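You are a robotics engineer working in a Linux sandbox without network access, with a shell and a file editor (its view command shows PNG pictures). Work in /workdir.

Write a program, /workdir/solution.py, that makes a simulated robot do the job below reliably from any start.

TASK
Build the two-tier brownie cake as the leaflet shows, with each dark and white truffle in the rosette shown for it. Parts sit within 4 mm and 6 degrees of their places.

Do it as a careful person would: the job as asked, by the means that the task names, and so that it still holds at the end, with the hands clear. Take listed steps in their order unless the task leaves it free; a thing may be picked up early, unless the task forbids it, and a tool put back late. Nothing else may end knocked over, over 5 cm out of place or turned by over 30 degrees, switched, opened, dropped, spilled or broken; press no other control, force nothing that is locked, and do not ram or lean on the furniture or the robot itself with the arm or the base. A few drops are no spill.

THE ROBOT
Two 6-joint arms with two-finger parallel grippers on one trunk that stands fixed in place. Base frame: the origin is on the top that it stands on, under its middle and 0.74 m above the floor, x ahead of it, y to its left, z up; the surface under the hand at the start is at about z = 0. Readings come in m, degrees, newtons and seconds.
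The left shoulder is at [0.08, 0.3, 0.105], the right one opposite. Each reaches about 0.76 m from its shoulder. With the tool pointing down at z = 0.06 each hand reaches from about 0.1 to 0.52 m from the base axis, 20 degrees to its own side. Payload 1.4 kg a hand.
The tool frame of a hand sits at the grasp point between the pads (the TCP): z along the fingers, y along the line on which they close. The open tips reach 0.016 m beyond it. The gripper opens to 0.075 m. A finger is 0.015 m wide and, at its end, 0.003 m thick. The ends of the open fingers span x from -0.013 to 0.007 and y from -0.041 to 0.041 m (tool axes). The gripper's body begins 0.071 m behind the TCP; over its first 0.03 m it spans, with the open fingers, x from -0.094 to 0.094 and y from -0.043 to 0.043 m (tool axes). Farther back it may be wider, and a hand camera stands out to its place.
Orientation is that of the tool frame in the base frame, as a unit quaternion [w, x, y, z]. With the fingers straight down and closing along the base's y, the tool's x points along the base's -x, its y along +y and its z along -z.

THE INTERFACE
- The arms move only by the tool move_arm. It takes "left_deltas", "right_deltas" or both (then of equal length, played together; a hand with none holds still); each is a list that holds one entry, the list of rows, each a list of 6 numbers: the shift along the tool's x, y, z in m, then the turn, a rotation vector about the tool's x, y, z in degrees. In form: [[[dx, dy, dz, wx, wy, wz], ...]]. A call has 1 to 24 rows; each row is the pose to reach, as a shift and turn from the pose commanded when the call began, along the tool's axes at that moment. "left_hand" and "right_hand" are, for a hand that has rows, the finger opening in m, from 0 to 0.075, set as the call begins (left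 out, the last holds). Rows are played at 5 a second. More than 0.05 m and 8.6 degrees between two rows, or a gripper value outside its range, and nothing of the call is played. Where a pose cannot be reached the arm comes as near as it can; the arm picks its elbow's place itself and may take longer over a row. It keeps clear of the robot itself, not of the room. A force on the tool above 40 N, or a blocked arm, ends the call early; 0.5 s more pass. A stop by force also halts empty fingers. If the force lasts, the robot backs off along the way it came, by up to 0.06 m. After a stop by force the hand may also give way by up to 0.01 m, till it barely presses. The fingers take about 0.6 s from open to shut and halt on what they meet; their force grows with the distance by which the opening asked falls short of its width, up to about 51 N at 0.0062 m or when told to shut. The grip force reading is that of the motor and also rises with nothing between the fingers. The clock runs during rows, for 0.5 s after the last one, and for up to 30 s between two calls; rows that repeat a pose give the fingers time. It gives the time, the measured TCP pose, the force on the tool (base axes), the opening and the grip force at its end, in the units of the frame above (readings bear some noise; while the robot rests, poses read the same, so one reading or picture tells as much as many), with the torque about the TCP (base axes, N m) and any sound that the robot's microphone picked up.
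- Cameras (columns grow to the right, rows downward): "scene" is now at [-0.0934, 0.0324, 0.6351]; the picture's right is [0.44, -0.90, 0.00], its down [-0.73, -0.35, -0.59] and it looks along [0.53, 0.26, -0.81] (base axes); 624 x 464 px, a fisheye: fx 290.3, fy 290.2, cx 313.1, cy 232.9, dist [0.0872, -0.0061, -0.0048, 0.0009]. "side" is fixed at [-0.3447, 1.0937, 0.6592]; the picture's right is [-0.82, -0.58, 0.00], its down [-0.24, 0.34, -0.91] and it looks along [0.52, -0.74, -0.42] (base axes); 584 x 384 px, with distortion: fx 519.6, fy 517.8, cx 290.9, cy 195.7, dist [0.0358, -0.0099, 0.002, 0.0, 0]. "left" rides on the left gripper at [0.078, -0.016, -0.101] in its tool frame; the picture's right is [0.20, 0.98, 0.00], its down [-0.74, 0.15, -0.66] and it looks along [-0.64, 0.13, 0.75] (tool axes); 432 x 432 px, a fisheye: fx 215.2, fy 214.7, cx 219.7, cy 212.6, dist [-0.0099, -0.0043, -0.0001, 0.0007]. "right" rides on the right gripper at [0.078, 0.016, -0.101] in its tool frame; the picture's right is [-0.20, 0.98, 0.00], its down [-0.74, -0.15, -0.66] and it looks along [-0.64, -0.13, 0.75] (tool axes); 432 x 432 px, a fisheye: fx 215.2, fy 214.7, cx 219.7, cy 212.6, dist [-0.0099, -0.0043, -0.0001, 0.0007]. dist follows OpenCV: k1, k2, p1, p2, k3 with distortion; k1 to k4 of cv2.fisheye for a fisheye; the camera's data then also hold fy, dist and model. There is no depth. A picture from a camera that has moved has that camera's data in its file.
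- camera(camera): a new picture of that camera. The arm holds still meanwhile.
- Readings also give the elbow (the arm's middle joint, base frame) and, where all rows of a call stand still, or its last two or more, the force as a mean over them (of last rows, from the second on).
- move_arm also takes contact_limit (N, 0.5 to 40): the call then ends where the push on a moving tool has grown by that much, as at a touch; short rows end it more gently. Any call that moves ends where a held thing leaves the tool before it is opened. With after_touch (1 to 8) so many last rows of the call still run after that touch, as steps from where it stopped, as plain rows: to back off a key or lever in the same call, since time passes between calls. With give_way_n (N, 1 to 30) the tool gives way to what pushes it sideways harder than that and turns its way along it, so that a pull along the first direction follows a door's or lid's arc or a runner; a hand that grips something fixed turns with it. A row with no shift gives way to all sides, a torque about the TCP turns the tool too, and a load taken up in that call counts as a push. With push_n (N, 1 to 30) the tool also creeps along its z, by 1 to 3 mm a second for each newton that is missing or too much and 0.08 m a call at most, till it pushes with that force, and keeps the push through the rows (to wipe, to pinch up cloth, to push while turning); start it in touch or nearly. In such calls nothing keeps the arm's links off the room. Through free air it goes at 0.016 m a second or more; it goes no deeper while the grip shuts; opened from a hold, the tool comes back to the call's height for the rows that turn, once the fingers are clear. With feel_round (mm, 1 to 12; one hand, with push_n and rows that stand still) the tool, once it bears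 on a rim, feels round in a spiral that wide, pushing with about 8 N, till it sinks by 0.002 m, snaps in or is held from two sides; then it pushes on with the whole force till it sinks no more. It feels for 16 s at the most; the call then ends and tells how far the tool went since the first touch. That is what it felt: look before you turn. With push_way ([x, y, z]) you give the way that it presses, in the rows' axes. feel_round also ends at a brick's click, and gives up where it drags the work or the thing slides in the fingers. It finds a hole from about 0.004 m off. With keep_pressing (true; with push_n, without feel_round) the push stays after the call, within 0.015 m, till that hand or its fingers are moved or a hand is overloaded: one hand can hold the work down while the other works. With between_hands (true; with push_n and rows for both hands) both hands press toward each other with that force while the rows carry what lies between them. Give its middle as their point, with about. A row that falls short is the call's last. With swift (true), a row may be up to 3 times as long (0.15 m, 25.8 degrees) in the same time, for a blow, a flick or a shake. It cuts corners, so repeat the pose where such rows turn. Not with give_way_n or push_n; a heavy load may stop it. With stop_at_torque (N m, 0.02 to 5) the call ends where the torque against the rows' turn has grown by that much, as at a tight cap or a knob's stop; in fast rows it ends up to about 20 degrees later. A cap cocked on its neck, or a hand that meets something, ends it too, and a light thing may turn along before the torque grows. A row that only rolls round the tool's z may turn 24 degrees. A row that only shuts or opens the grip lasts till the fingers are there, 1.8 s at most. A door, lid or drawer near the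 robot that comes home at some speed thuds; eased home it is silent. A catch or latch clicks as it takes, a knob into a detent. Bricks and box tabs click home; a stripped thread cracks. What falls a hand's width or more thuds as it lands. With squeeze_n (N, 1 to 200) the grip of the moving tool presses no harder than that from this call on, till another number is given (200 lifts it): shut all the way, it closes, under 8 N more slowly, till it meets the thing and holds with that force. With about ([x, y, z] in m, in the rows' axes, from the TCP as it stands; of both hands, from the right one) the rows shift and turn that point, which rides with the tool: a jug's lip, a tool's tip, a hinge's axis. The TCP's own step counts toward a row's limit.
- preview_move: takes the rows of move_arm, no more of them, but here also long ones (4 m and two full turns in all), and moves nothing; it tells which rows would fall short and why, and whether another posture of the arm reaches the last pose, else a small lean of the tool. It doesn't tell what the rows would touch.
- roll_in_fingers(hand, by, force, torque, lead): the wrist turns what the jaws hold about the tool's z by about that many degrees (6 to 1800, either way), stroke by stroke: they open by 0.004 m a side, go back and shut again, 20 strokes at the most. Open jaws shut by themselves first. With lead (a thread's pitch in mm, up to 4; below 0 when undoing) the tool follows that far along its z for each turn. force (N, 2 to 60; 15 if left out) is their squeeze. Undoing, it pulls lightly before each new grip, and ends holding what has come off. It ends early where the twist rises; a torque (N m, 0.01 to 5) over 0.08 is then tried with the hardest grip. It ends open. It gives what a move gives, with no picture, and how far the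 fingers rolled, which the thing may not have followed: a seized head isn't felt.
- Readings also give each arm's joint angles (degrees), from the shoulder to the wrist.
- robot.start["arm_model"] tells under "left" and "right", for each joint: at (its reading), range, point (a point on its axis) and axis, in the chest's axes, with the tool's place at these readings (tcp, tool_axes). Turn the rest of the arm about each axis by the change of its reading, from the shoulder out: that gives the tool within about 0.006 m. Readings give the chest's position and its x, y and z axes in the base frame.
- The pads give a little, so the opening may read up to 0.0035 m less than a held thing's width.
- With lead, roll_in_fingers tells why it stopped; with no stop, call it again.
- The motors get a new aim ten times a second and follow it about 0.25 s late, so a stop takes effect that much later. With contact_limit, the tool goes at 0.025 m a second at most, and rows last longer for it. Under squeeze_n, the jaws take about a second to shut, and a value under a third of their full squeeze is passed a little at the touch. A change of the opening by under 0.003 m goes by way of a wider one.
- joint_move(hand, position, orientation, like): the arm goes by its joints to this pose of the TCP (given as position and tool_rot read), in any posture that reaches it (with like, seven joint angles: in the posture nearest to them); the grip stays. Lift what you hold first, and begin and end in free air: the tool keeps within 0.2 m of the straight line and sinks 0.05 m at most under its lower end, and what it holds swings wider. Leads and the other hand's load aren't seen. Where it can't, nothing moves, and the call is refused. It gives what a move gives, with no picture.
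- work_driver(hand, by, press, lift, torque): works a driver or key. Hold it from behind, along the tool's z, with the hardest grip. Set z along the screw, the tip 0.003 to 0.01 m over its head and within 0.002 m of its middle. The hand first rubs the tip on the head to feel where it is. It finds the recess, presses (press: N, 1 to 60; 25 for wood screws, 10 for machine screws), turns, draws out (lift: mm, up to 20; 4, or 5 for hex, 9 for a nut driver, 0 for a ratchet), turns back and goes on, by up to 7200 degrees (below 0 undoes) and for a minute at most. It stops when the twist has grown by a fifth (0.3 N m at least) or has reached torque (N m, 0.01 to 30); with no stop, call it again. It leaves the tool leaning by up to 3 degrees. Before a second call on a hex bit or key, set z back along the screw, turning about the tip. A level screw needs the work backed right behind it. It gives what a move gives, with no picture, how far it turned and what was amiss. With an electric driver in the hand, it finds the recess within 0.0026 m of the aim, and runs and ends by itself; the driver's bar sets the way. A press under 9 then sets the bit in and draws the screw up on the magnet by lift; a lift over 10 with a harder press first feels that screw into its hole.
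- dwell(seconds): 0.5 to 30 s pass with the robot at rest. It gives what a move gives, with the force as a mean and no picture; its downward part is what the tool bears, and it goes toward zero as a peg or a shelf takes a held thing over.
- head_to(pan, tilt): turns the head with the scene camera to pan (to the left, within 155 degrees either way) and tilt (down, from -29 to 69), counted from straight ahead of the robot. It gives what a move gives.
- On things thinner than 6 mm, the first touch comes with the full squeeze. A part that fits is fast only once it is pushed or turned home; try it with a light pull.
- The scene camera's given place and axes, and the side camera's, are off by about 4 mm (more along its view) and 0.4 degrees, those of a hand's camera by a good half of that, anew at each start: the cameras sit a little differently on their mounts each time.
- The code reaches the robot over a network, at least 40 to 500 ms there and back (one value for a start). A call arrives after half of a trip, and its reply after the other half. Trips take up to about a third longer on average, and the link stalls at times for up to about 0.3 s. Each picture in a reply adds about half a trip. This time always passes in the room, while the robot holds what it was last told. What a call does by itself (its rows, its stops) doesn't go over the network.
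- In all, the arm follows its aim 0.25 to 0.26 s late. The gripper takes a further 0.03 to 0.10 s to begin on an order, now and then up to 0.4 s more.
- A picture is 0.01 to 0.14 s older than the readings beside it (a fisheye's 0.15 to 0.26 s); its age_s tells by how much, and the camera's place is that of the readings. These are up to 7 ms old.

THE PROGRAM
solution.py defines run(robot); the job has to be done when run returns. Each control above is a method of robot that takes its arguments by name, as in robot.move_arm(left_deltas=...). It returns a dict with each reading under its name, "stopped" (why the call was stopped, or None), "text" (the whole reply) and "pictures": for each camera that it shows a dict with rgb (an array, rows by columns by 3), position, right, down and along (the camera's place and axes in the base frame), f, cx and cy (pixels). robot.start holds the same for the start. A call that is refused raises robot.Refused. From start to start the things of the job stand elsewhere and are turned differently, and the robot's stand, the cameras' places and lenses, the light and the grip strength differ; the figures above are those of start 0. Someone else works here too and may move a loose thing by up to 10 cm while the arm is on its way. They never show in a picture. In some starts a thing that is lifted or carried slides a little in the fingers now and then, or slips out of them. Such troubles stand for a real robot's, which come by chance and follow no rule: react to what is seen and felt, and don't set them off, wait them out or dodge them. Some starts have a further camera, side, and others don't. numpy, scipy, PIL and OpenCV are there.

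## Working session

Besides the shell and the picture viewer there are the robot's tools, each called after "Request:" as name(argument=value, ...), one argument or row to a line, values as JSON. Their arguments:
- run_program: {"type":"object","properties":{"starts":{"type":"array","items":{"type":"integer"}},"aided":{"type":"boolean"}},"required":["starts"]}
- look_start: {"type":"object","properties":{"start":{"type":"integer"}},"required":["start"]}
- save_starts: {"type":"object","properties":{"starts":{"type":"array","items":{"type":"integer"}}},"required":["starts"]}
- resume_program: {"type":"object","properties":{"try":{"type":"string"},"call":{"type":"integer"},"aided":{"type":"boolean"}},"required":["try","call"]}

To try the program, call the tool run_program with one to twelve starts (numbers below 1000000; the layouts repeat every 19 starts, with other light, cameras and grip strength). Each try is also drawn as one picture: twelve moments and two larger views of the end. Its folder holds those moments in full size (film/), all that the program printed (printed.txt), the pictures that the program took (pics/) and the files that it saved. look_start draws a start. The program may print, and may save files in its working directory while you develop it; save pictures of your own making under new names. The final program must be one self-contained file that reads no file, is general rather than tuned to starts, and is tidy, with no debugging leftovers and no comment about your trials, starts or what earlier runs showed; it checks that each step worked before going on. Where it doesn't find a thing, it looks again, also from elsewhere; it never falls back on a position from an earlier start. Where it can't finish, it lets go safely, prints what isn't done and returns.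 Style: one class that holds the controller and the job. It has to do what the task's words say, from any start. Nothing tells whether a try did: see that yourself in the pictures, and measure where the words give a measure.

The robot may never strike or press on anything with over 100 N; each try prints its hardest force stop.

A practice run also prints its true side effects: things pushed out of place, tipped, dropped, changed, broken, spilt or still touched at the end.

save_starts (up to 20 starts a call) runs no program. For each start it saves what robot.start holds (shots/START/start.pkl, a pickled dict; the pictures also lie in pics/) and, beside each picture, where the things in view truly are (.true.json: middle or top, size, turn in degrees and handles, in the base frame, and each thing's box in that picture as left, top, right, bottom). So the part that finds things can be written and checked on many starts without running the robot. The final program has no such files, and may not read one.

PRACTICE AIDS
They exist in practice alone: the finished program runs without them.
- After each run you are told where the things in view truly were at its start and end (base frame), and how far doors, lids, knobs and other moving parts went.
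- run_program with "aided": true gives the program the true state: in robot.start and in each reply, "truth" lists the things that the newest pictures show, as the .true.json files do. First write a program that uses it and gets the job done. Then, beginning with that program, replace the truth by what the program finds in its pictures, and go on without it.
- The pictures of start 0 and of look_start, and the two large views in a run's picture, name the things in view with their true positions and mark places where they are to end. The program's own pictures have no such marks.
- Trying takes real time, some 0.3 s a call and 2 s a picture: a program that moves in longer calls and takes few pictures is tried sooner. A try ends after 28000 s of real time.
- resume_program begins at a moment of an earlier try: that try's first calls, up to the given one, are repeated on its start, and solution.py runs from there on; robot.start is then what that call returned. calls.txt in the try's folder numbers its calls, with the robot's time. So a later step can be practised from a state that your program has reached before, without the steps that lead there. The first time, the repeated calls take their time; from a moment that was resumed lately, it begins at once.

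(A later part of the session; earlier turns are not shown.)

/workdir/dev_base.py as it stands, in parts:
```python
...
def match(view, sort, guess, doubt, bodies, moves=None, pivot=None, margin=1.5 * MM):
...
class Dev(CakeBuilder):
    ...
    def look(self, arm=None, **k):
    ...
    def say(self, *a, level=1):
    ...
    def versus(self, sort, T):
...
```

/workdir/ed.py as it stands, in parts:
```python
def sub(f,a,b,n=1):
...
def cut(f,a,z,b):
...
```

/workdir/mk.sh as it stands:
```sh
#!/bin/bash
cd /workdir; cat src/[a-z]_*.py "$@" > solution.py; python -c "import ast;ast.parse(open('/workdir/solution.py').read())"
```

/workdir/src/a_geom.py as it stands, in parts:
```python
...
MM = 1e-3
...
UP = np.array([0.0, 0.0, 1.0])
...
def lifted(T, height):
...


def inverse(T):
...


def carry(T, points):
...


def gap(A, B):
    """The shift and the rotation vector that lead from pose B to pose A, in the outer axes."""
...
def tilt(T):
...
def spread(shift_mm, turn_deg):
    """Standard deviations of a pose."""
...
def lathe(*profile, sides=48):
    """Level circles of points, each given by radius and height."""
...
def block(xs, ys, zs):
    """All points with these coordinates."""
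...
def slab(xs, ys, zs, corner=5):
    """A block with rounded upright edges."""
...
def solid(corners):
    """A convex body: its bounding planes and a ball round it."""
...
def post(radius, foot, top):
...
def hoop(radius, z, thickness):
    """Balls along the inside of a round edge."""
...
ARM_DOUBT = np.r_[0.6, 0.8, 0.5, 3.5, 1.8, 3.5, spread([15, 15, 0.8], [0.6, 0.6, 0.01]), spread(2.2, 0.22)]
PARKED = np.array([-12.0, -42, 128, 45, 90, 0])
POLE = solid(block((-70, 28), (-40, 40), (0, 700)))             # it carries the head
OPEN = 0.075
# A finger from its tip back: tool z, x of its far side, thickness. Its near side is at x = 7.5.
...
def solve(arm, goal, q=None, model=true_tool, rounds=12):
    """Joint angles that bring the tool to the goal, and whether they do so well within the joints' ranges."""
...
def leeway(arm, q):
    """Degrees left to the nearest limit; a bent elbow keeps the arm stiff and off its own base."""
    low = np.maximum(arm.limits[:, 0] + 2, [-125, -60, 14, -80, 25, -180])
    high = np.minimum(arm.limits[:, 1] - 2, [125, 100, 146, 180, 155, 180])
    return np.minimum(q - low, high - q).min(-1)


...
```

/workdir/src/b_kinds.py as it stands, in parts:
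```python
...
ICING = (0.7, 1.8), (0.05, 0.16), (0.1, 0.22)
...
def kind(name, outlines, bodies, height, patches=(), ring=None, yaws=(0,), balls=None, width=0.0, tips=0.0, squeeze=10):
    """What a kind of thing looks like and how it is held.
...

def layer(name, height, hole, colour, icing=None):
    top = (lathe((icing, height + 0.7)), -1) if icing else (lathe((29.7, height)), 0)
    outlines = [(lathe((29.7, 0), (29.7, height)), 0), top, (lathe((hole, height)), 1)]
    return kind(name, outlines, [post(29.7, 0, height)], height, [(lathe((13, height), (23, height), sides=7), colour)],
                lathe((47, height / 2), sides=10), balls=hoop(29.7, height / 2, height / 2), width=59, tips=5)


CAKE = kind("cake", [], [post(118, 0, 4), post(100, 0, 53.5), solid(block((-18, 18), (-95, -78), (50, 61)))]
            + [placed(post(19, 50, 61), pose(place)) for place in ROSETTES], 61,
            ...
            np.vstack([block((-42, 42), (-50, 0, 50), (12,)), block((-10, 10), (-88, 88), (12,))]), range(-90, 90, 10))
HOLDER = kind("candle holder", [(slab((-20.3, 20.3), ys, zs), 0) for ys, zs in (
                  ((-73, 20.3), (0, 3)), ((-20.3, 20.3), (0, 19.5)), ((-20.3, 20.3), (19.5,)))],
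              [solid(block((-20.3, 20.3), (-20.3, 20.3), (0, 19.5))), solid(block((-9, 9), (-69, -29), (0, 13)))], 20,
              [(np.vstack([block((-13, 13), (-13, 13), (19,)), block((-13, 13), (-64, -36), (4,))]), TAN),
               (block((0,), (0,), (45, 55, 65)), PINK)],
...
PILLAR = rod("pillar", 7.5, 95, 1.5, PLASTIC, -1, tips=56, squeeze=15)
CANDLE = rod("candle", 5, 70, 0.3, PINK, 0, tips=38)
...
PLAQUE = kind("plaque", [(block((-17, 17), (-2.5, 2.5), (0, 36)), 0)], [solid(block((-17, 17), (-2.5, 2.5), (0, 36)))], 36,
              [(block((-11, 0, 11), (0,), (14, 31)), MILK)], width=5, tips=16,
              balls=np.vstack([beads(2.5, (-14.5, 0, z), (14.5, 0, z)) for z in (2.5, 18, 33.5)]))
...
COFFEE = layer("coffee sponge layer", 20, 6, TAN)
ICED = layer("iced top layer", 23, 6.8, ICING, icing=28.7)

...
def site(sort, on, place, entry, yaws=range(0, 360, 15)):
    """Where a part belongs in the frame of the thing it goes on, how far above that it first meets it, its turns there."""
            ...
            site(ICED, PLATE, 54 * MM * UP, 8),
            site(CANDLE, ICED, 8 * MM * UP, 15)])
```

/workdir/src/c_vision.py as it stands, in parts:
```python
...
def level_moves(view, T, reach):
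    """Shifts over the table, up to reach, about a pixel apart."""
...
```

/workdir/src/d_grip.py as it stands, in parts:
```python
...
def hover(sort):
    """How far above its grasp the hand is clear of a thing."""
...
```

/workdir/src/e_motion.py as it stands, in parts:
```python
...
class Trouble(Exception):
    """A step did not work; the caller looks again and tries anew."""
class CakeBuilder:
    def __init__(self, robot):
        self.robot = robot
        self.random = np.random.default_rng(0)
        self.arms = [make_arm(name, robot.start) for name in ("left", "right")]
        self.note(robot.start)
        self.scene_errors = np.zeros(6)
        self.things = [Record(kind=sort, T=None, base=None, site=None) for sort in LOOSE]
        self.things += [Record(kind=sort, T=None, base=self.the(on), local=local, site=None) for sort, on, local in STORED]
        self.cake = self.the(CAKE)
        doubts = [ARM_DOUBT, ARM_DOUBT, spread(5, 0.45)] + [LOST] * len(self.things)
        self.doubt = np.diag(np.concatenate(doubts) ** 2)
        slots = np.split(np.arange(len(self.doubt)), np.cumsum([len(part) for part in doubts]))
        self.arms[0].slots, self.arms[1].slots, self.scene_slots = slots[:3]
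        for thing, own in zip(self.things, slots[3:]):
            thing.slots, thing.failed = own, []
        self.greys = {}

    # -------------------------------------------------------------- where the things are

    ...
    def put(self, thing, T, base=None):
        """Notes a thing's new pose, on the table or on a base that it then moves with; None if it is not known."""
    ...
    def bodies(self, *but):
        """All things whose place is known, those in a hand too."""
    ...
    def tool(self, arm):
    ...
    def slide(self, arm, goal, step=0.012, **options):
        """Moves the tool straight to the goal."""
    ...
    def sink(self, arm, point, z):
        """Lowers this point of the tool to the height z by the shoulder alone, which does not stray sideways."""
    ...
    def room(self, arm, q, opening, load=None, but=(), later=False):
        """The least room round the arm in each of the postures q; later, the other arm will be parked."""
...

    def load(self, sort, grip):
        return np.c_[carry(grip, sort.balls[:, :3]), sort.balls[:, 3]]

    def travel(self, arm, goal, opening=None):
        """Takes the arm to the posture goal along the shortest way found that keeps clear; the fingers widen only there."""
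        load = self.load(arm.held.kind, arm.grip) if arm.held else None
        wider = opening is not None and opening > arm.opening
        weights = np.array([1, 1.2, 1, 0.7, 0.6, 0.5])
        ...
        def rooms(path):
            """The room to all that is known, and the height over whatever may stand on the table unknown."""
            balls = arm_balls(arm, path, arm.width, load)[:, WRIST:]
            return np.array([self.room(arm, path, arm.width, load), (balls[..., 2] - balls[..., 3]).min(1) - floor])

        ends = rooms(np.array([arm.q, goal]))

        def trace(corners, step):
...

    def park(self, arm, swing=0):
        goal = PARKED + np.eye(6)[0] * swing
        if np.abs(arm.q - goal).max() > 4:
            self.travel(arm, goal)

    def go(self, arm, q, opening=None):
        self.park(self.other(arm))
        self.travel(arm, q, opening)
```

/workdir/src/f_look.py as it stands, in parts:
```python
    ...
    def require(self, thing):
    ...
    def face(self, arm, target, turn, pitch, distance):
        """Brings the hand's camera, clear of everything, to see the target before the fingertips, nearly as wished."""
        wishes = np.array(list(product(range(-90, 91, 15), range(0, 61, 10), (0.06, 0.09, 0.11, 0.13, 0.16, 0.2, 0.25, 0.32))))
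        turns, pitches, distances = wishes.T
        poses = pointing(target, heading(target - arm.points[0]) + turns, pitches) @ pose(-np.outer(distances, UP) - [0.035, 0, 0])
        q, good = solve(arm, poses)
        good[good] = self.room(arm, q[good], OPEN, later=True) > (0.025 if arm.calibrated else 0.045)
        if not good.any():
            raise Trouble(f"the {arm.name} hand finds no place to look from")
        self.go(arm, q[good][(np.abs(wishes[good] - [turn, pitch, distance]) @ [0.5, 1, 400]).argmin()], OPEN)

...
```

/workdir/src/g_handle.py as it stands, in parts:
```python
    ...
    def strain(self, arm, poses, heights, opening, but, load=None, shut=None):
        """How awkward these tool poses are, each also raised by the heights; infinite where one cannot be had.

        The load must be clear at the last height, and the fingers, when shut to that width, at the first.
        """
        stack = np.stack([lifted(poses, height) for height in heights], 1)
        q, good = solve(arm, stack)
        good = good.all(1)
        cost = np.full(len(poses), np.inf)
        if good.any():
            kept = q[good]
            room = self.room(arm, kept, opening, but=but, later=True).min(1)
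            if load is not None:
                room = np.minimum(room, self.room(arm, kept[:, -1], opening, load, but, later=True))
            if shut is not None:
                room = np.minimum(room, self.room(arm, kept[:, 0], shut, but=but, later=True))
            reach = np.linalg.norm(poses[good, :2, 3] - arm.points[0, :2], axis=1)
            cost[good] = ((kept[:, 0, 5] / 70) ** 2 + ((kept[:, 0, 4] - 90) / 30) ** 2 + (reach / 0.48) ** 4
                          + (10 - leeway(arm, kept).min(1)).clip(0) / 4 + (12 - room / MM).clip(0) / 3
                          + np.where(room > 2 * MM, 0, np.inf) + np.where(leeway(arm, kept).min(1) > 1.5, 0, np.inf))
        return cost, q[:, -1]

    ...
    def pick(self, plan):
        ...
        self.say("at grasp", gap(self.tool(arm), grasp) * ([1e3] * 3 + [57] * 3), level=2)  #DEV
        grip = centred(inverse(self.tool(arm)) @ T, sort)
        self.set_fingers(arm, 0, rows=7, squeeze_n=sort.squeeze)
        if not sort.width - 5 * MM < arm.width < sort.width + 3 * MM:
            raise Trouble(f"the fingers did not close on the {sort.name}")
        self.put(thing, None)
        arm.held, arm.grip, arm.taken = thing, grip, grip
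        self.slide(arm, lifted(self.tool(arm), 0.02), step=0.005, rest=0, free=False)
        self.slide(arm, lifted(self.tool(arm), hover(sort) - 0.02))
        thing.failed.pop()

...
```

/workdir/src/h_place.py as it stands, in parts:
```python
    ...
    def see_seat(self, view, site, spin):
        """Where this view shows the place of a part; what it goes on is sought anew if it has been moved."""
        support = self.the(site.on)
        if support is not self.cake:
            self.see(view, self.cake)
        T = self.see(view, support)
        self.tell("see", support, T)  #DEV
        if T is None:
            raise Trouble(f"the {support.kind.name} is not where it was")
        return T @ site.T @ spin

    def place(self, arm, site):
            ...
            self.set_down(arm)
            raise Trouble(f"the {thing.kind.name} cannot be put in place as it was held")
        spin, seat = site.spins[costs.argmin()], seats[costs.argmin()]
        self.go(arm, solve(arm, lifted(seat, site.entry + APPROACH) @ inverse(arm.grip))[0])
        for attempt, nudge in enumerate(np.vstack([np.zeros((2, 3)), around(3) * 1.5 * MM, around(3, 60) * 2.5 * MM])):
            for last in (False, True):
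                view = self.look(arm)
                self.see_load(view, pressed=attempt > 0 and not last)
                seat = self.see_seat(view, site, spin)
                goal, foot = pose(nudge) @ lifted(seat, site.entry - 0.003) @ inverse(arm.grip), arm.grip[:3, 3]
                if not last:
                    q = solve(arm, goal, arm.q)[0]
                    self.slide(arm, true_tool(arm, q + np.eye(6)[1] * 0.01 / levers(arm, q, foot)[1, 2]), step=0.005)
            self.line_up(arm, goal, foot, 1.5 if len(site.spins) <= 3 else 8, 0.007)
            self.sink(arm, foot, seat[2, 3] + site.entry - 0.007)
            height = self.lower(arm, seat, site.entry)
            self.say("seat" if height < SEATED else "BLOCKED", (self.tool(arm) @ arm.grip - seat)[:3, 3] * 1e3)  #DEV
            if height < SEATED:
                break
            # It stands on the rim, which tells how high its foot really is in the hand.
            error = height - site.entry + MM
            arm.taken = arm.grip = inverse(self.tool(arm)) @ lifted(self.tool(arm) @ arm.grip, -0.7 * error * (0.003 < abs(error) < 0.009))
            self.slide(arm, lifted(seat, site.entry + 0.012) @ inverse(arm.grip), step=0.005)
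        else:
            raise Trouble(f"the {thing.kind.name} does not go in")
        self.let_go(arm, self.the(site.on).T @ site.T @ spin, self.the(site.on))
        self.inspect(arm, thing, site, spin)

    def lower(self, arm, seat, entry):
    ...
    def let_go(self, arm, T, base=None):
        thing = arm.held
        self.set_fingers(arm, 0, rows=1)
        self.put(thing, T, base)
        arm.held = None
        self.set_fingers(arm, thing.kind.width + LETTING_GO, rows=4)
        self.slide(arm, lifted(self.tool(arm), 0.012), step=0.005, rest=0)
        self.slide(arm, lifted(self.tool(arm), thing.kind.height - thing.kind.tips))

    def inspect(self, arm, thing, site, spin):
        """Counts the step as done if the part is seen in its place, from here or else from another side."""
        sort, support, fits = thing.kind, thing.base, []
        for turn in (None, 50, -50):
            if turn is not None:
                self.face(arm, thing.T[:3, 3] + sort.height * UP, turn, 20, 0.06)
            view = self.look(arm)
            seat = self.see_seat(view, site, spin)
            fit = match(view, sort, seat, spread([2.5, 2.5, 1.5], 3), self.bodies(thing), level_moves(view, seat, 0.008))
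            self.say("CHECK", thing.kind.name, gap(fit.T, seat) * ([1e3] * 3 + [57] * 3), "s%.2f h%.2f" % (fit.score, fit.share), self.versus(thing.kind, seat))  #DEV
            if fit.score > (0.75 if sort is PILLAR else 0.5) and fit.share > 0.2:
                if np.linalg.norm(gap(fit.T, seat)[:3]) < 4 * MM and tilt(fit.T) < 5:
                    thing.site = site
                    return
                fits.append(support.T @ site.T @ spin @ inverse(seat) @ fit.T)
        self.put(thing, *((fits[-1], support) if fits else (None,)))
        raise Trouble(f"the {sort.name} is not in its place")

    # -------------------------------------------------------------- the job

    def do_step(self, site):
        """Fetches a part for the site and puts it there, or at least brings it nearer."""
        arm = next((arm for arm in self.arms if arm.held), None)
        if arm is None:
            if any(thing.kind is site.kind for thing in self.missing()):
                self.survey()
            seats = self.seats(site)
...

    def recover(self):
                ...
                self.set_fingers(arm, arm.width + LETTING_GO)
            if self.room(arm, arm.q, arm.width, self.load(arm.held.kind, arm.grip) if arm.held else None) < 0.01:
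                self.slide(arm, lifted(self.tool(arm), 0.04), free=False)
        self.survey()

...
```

```bash
cd /workdir; cat ed.py; cp -r src src_v2; cat > p1.py <<'E'
from ed import *
sub('a','''PARKED = np.array([-12.0, -42, 128, 45, 90, 0])
''','''PARKED = np.array([-12.0, -42, 128, 45, 90, 0])
BENT = 36           # an arm swings about its aim if its elbow is much straighter than this
''')
sub('a','''    """Degrees left to the nearest limit; a bent elbow keeps the arm stiff and off its own base."""
    low = np.maximum(arm.limits[:, 0] + 2, [-125, -60, 14, -80, 25, -180])''','''    """Degrees left to the nearest limit of the joints' ranges or of what keeps the arm steady and off its own base."""
    low = np.maximum(arm.limits[:, 0] + 2, [-125, -60, BENT - 10, -80, 25, -180])''')
cut('b','def layer(','CAKE = kind(','''def layer(name, height, hole, colour, *edges):
    outlines = [(lathe((29.7, 0), (29.7, height)), 0), (lathe((hole, height)), 1), *(edges or [(lathe((29.7, height)), 0)])]
    return kind(name, outlines, [post(29.7, 0, height)], height, [(lathe((13, height), (23, height), sides=7), colour)],
                lathe((47, height / 2), sides=10), balls=hoop(29.7, height / 2, height / 2), width=59, tips=5)


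''')
sub('b','layer("iced top layer", 23, 6.8, ICING, icing=28.7)','layer("iced top layer", 25.3, 7.4, ICING, (lathe((29.6, 16), (29.6, 24.7)), 0), (lathe((28.4, 25.7)), -1))')
sub('b','''[(slab((-20.3, 20.3), ys, zs), 0) for ys, zs in (
                  ((-73, 20.3), (0, 3)), ((-20.3, 20.3), (0, 19.5)), ((-20.3, 20.3), (19.5,)))],
              [solid(block((-20.3, 20.3), (-20.3, 20.3), (0, 19.5))),''','''[(slab((-20.1, 20.1), ys, zs), 0) for ys, zs in (
                  ((-72.2, 20), (0, 2)), ((-20.2, 20), (0, 18.2)), ((-20.2, 20), (18.2,)))],
              [solid(block((-20.1, 20.1), (-20.2, 20), (0, 18.2))),''')
sub('b','block((-13, 13), (-13, 13), (19,))','block((-13, 13), (-13, 13), (18,))')
sub('b','width=5, tips=16','width=5, tips=19')
sub('b','site(CANDLE, ICED, 8 * MM * UP, 15)','site(CANDLE, ICED, 8 * MM * UP, 17.5)')
sub('g','''        good = good.all(1)
''','''        good = (good & (q[..., 2] > BENT)).all(1)
''')
sub('g','''+ (10 - leeway(arm, kept).min(1)).clip(0) / 4 + (12 - room / MM).clip(0) / 3
''','''+ (10 - leeway(arm, kept).min(1)).clip(0) / 4 + (BENT + 12 - kept[..., 2].min(1)).clip(0) / 6
                          + (12 - room / MM).clip(0) / 3
''')
sub('f','''        q, good = solve(arm, poses)
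''','''        q, good = solve(arm, poses)
        good &= q[:, 2] > BENT
''')
sub('e','''    def load(self, sort, grip):
        return np.c_[carry(grip, sort.balls[:, :3]), sort.balls[:, 3]]
''','''    def load(self, sort, grip):
        return np.c_[carry(grip, sort.balls[:, :3]), sort.balls[:, 3]]

    def room_now(self, arm, q):
        """The same with the fingers and their load as they are."""
        return self.room(arm, q, arm.width, self.load(arm.held.kind, arm.grip) if arm.held else None)
''')
sub('e','''            return np.array([self.room(arm, path, arm.width, load), (balls[..., 2] - balls[..., 3]).min(1) - floor])

        ends = rooms(np.array([arm.q, goal]))
''','''            return np.array([self.room_now(arm, path), (balls[..., 2] - balls[..., 3]).min(1) - floor])

        ends = rooms(np.array([arm.q, goal]))
        if ends[0, 1] < 0:
            raise Trouble(f"there is no room for the {arm.name} arm where it is to go")
''')
cut('e','    def park(','    def go(','''    def park(self, arm, swing=0):
        """Folds the arm away, raised or swung outward if something tall stands under it."""
        goals = PARKED + [[swing + out, 0, -rise, rise, 0, 0] for out in (0, -25, -50) for rise in (0, 15, 30)]
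        goal = goals[self.room_now(arm, goals).clip(None, 0.04).argmax()]
        if np.abs(arm.q - goal).max() > 4:
            self.travel(arm, goal)

    def rise(self, arm, height):
        """Raises the tool straight up or, where that is out of reach, by the shoulder."""
        goal = lifted(self.tool(arm), height)
        if solve(arm, goal, arm.q)[1]:
            self.slide(arm, goal, free=False)
        else:
            self.sink(arm, np.zeros(3), goal[2, 3])

''')
sub('g','self.slide(arm, lifted(self.tool(arm), hover(sort) - 0.02))','self.rise(arm, hover(sort) - 0.02)')
sub('h','self.slide(arm, lifted(self.tool(arm), thing.kind.height - thing.kind.tips))','self.rise(arm, thing.kind.height - thing.kind.tips)')
sub('h','''            if self.room(arm, arm.q, arm.width, self.load(arm.held.kind, arm.grip) if arm.held else None) < 0.01:
                self.slide(arm, lifted(self.tool(arm), 0.04), free=False)
''','''            if self.room_now(arm, arm.q) < 0.01:
                self.rise(arm, 0.04)
''')
sub('h','''        self.inspect(arm, thing, site, spin)
''','''        self.unchecked = arm, thing, site, spin
        self.inspect(*self.unchecked)
''')
cut('h','    def inspect(','    # -------------------------------------------------------------- the job','''    def inspect(self, arm, thing, site, spin):
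        """Counts the step as done if the part is seen in its place, from here or else from another side."""
        sort, support, fits = thing.kind, thing.base, []
        self.require(support)
        for turn in (None, 50, -50):
            if turn is not None:
                self.face(arm, thing.T[:3, 3] + sort.height * UP, turn, 20, 0.06)
            view = self.look(arm)
            seat = self.see_seat(view, site, spin)
            if seat is None:
                continue
            fit = match(view, sort, seat, spread([2.5, 2.5, 1.5], 3), self.bodies(thing), level_moves(view, seat, 0.008))
            self.say("CHECK", thing.kind.name, gap(fit.T, seat) * ([1e3] * 3 + [57] * 3), "s%.2f h%.2f" % (fit.score, fit.share), self.versus(thing.kind, seat))  #DEV
            self.unchecked = None
            if fit.score > (0.75 if sort is PILLAR else 0.5) and fit.share > 0.2:
                if np.linalg.norm(gap(fit.T, seat)[:3]) < 4 * MM and tilt(fit.T) < 5:
                    thing.site = site
                    return
                fits.append(support.T @ site.T @ spin @ inverse(seat) @ fit.T)
        if not self.unchecked:
            self.put(thing, *((fits[-1], support) if fits else (None,)))
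        raise Trouble(f"the {sort.name} is not seen in its place")

''')
sub('h','''        """Where this view shows the place of a part; what it goes on is sought anew if it has been moved."""''','''        """Where this view shows the place of a part, or None."""''')
sub('h','''        if T is None:
            raise Trouble(f"the {support.kind.name} is not where it was")
        return T @ site.T @ spin
''','''        return None if T is None else T @ site.T @ spin
''')
sub('h','''                seat = self.see_seat(view, site, spin)
                goal, foot''','''                seat = self.see_seat(view, site, spin)
                if seat is None:
                    raise Trouble(f"the {site.on.name} is not where it was")
                goal, foot''')
sub('h','''        arm = next((arm for arm in self.arms if arm.held), None)
''','''        if self.unchecked:
            return self.inspect(*self.unchecked)
        arm = next((arm for arm in self.arms if arm.held), None)
''')
sub('e','''        self.greys = {}
''','''        self.greys = {}
        self.unchecked = None
''')
E
python p1.py && ./mk.sh dev_base.py && cat t6.py
```

```text
def sub(f,a,b,n=1):
    f='/workdir/src/'+[x for x in __import__('os').listdir('/workdir/src') if x.startswith(f+'_')][0]
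    s=open(f).read(); assert a in s,(f,a); open(f,'w').write(s.replace(a,b,n))
def cut(f,a,z,b):
    f='/workdir/src/'+[x for x in __import__('os').listdir('/workdir/src') if x.startswith(f+'_')][0]
    s=open(f).read(); i=s.index(a); j=s.index(z,i+1) if z else len(s); open(f,'w').write(s[:i]+b+s[j:])
from dv2 import *
import time,sys
for st in map(int,sys.argv[1:]) if sys.argv[1:] else range(19):
    b=filled(st); o=''; t0=time.time()
    for site in STEPS:
        seats=b.seats(site); C=[t for t in b.things if t.kind is site.kind and t.site is None]; K=[t for t in C if t.T is not None]
        p=easiest(b.plan(t,seats,site.entry) for t in K); t=p.thing if p else C[0]
        o+=' %s%d/%.0f'%(p.arm.name[0],p.pitch,p.cost) if p else ' NONE-'+site.kind.name[:5]+(str((t.T[:2,3]*1e3).round()) if t.T is not None else '?')
        if not p or p.cost>AWKWARD:
            r=easiest(b.relay(t,seats,site.entry) for t in K); o+='(relay %s)'%(r and '%s%d/%.0f'%(r.arm.name[0],r.pitch,r.cost)); t=r.thing if r else t
        b.put(t,seats[0],b.the(site.on)); t.site=site
    print(st,o,round(time.time()-t0),flush=True)
```

```bash
cd /workdir; export OMP_NUM_THREADS=1; python t6.py 0 1 2 3 4 5 6 7 8 9 > o1.txt 2>&1 & python t6.py 10 11 12 13 14 15 16 17 18 > o2.txt 2>&1; wait; cat o1.txt o2.txt
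```

```text
0  l16/2 l16/2 l16/1 l8/2 l8/2 r32/7 l16/3 r24/6 r24/3 r20/3 l16/0 l16/6 r40/6 r32/7 r40/5 11
1  l16/2 l16/2 l16/1 l8/2 l16/3 l8/2 l24/4 r24/5 r16/3 r16/3 l16/0 l24/3 l16/4 r40/11(relay r-8/3) l40/5 10
2  l24/2 l32/3 l32/4 l8/2 l8/2 l8/2 l8/2 l24/3 l8/3 NONE-plaqu[385. -44.](relay r16/2) l16/1 l24/4 l40/7 l24/3 l32/2 13
3  l16/2 l16/2 l16/1 r8/3 r16/4 r24/7 l24/4 r-16/7 r8/2 r12/3 l16/3 l32/5 r32/5 r32/4 r40/3 9
4  l16/2 l16/2 l16/1 l8/2 l8/2 l16/3 l8/3 l40/8 r24/4 r20/4 l16/1 l16/3 r40/9(relay r8/3) l24/4 l40/5 10
5  l24/2 l24/2 l24/2 l16/2 l8/3 l8/2 l16/3 l8/3 l24/5 NONE-plaqu[ 385. -144.](relay r12/2) l16/3 l40/8 l40/7 r48/8 l32/3 13
6  l8/1 l8/1 l8/0 r8/2 r24/3 r16/3 l-8/3 r24/3 r32/7 r12/3 l16/5 l24/3 r24/4 r24/3 r32/4 9
7  l24/2 l24/2 l24/2 l8/2 l8/2 l16/3 l16/3 l16/3 r24/4 r32/5 l24/2 l24/3 l24/3 l24/4 l32/3 9
8  l16/2 l16/2 l16/1 l8/2 l8/2 l16/3 l24/4 l32/6 r16/4 r20/4 l16/1 l24/4 r40/7 l24/3 l40/5 8
9  l24/3 l16/2 l24/2 r0/2 r8/2 r16/3 r16/3 r24/3 r16/3 r12/6 r24/2 r24/4 r24/4 r24/4 r32/2 9
10  l16/2 l16/2 l16/1 r16/3 l16/3 l48/12(relay r8/3) l24/4 r24/8 r16/4 r20/4 l16/5 l24/3 l32/5 l24/3 l40/5 11
11  l16/2 l16/2 l16/1 r16/3 l24/4 l40/7 l32/5 r24/8 NONE-dark [590. -60.](relay None) r20/3 l16/1 l-24/9 l24/3 l24/5 l40/5 21
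12  l16/2 l8/1 l8/0 r8/3 l24/4 l8/3 r32/7 r24/4 r8/3 r12/3 l24/2 l16/7 l24/3 l24/4 r40/5 10
13  l16/2 l16/2 l16/1 l8/3 l16/3 l0/3 l40/9 l16/3 r16/5 r24/4 l24/2 l24/3 l24/3 r40/7 l40/5 10
14  l16/2 l16/2 l16/1 l8/2 r24/4 l24/4 l40/9 r24/4 r16/3 r16/3 l16/0 l24/4 l24/3 l24/4 r40/5 9
15  l16/2 l16/2 l16/1 l16/3 l8/2 r16/3 r16/3 l16/3 l48/12(relay r8/2) NONE-plaqu[ 385. -244.](relay r0/3) l16/1 l24/3 l24/4 r40/6 l40/5 15
16  l16/2 l16/2 l16/1 l8/2 r24/3 r24/3 l-8/5 r24/3 r-8/5 r12/3 l24/2 l24/4 r24/4 r24/3 r32/2 9
17  l16/2 l16/2 l16/1 l40/7 l8/2 r16/2 r16/3 r32/6 l40/8 NONE-plaqu[ 385. -244.](relay r0/2) l16/3 l24/3 l24/3 l24/4 l40/5 12
18  l16/2 l16/2 l16/1 r16/3 l16/3 l32/5 l8/3 r16/5 r16/2 r12/3 l24/3 l24/5 r32/4 r32/5 r40/3 9
```

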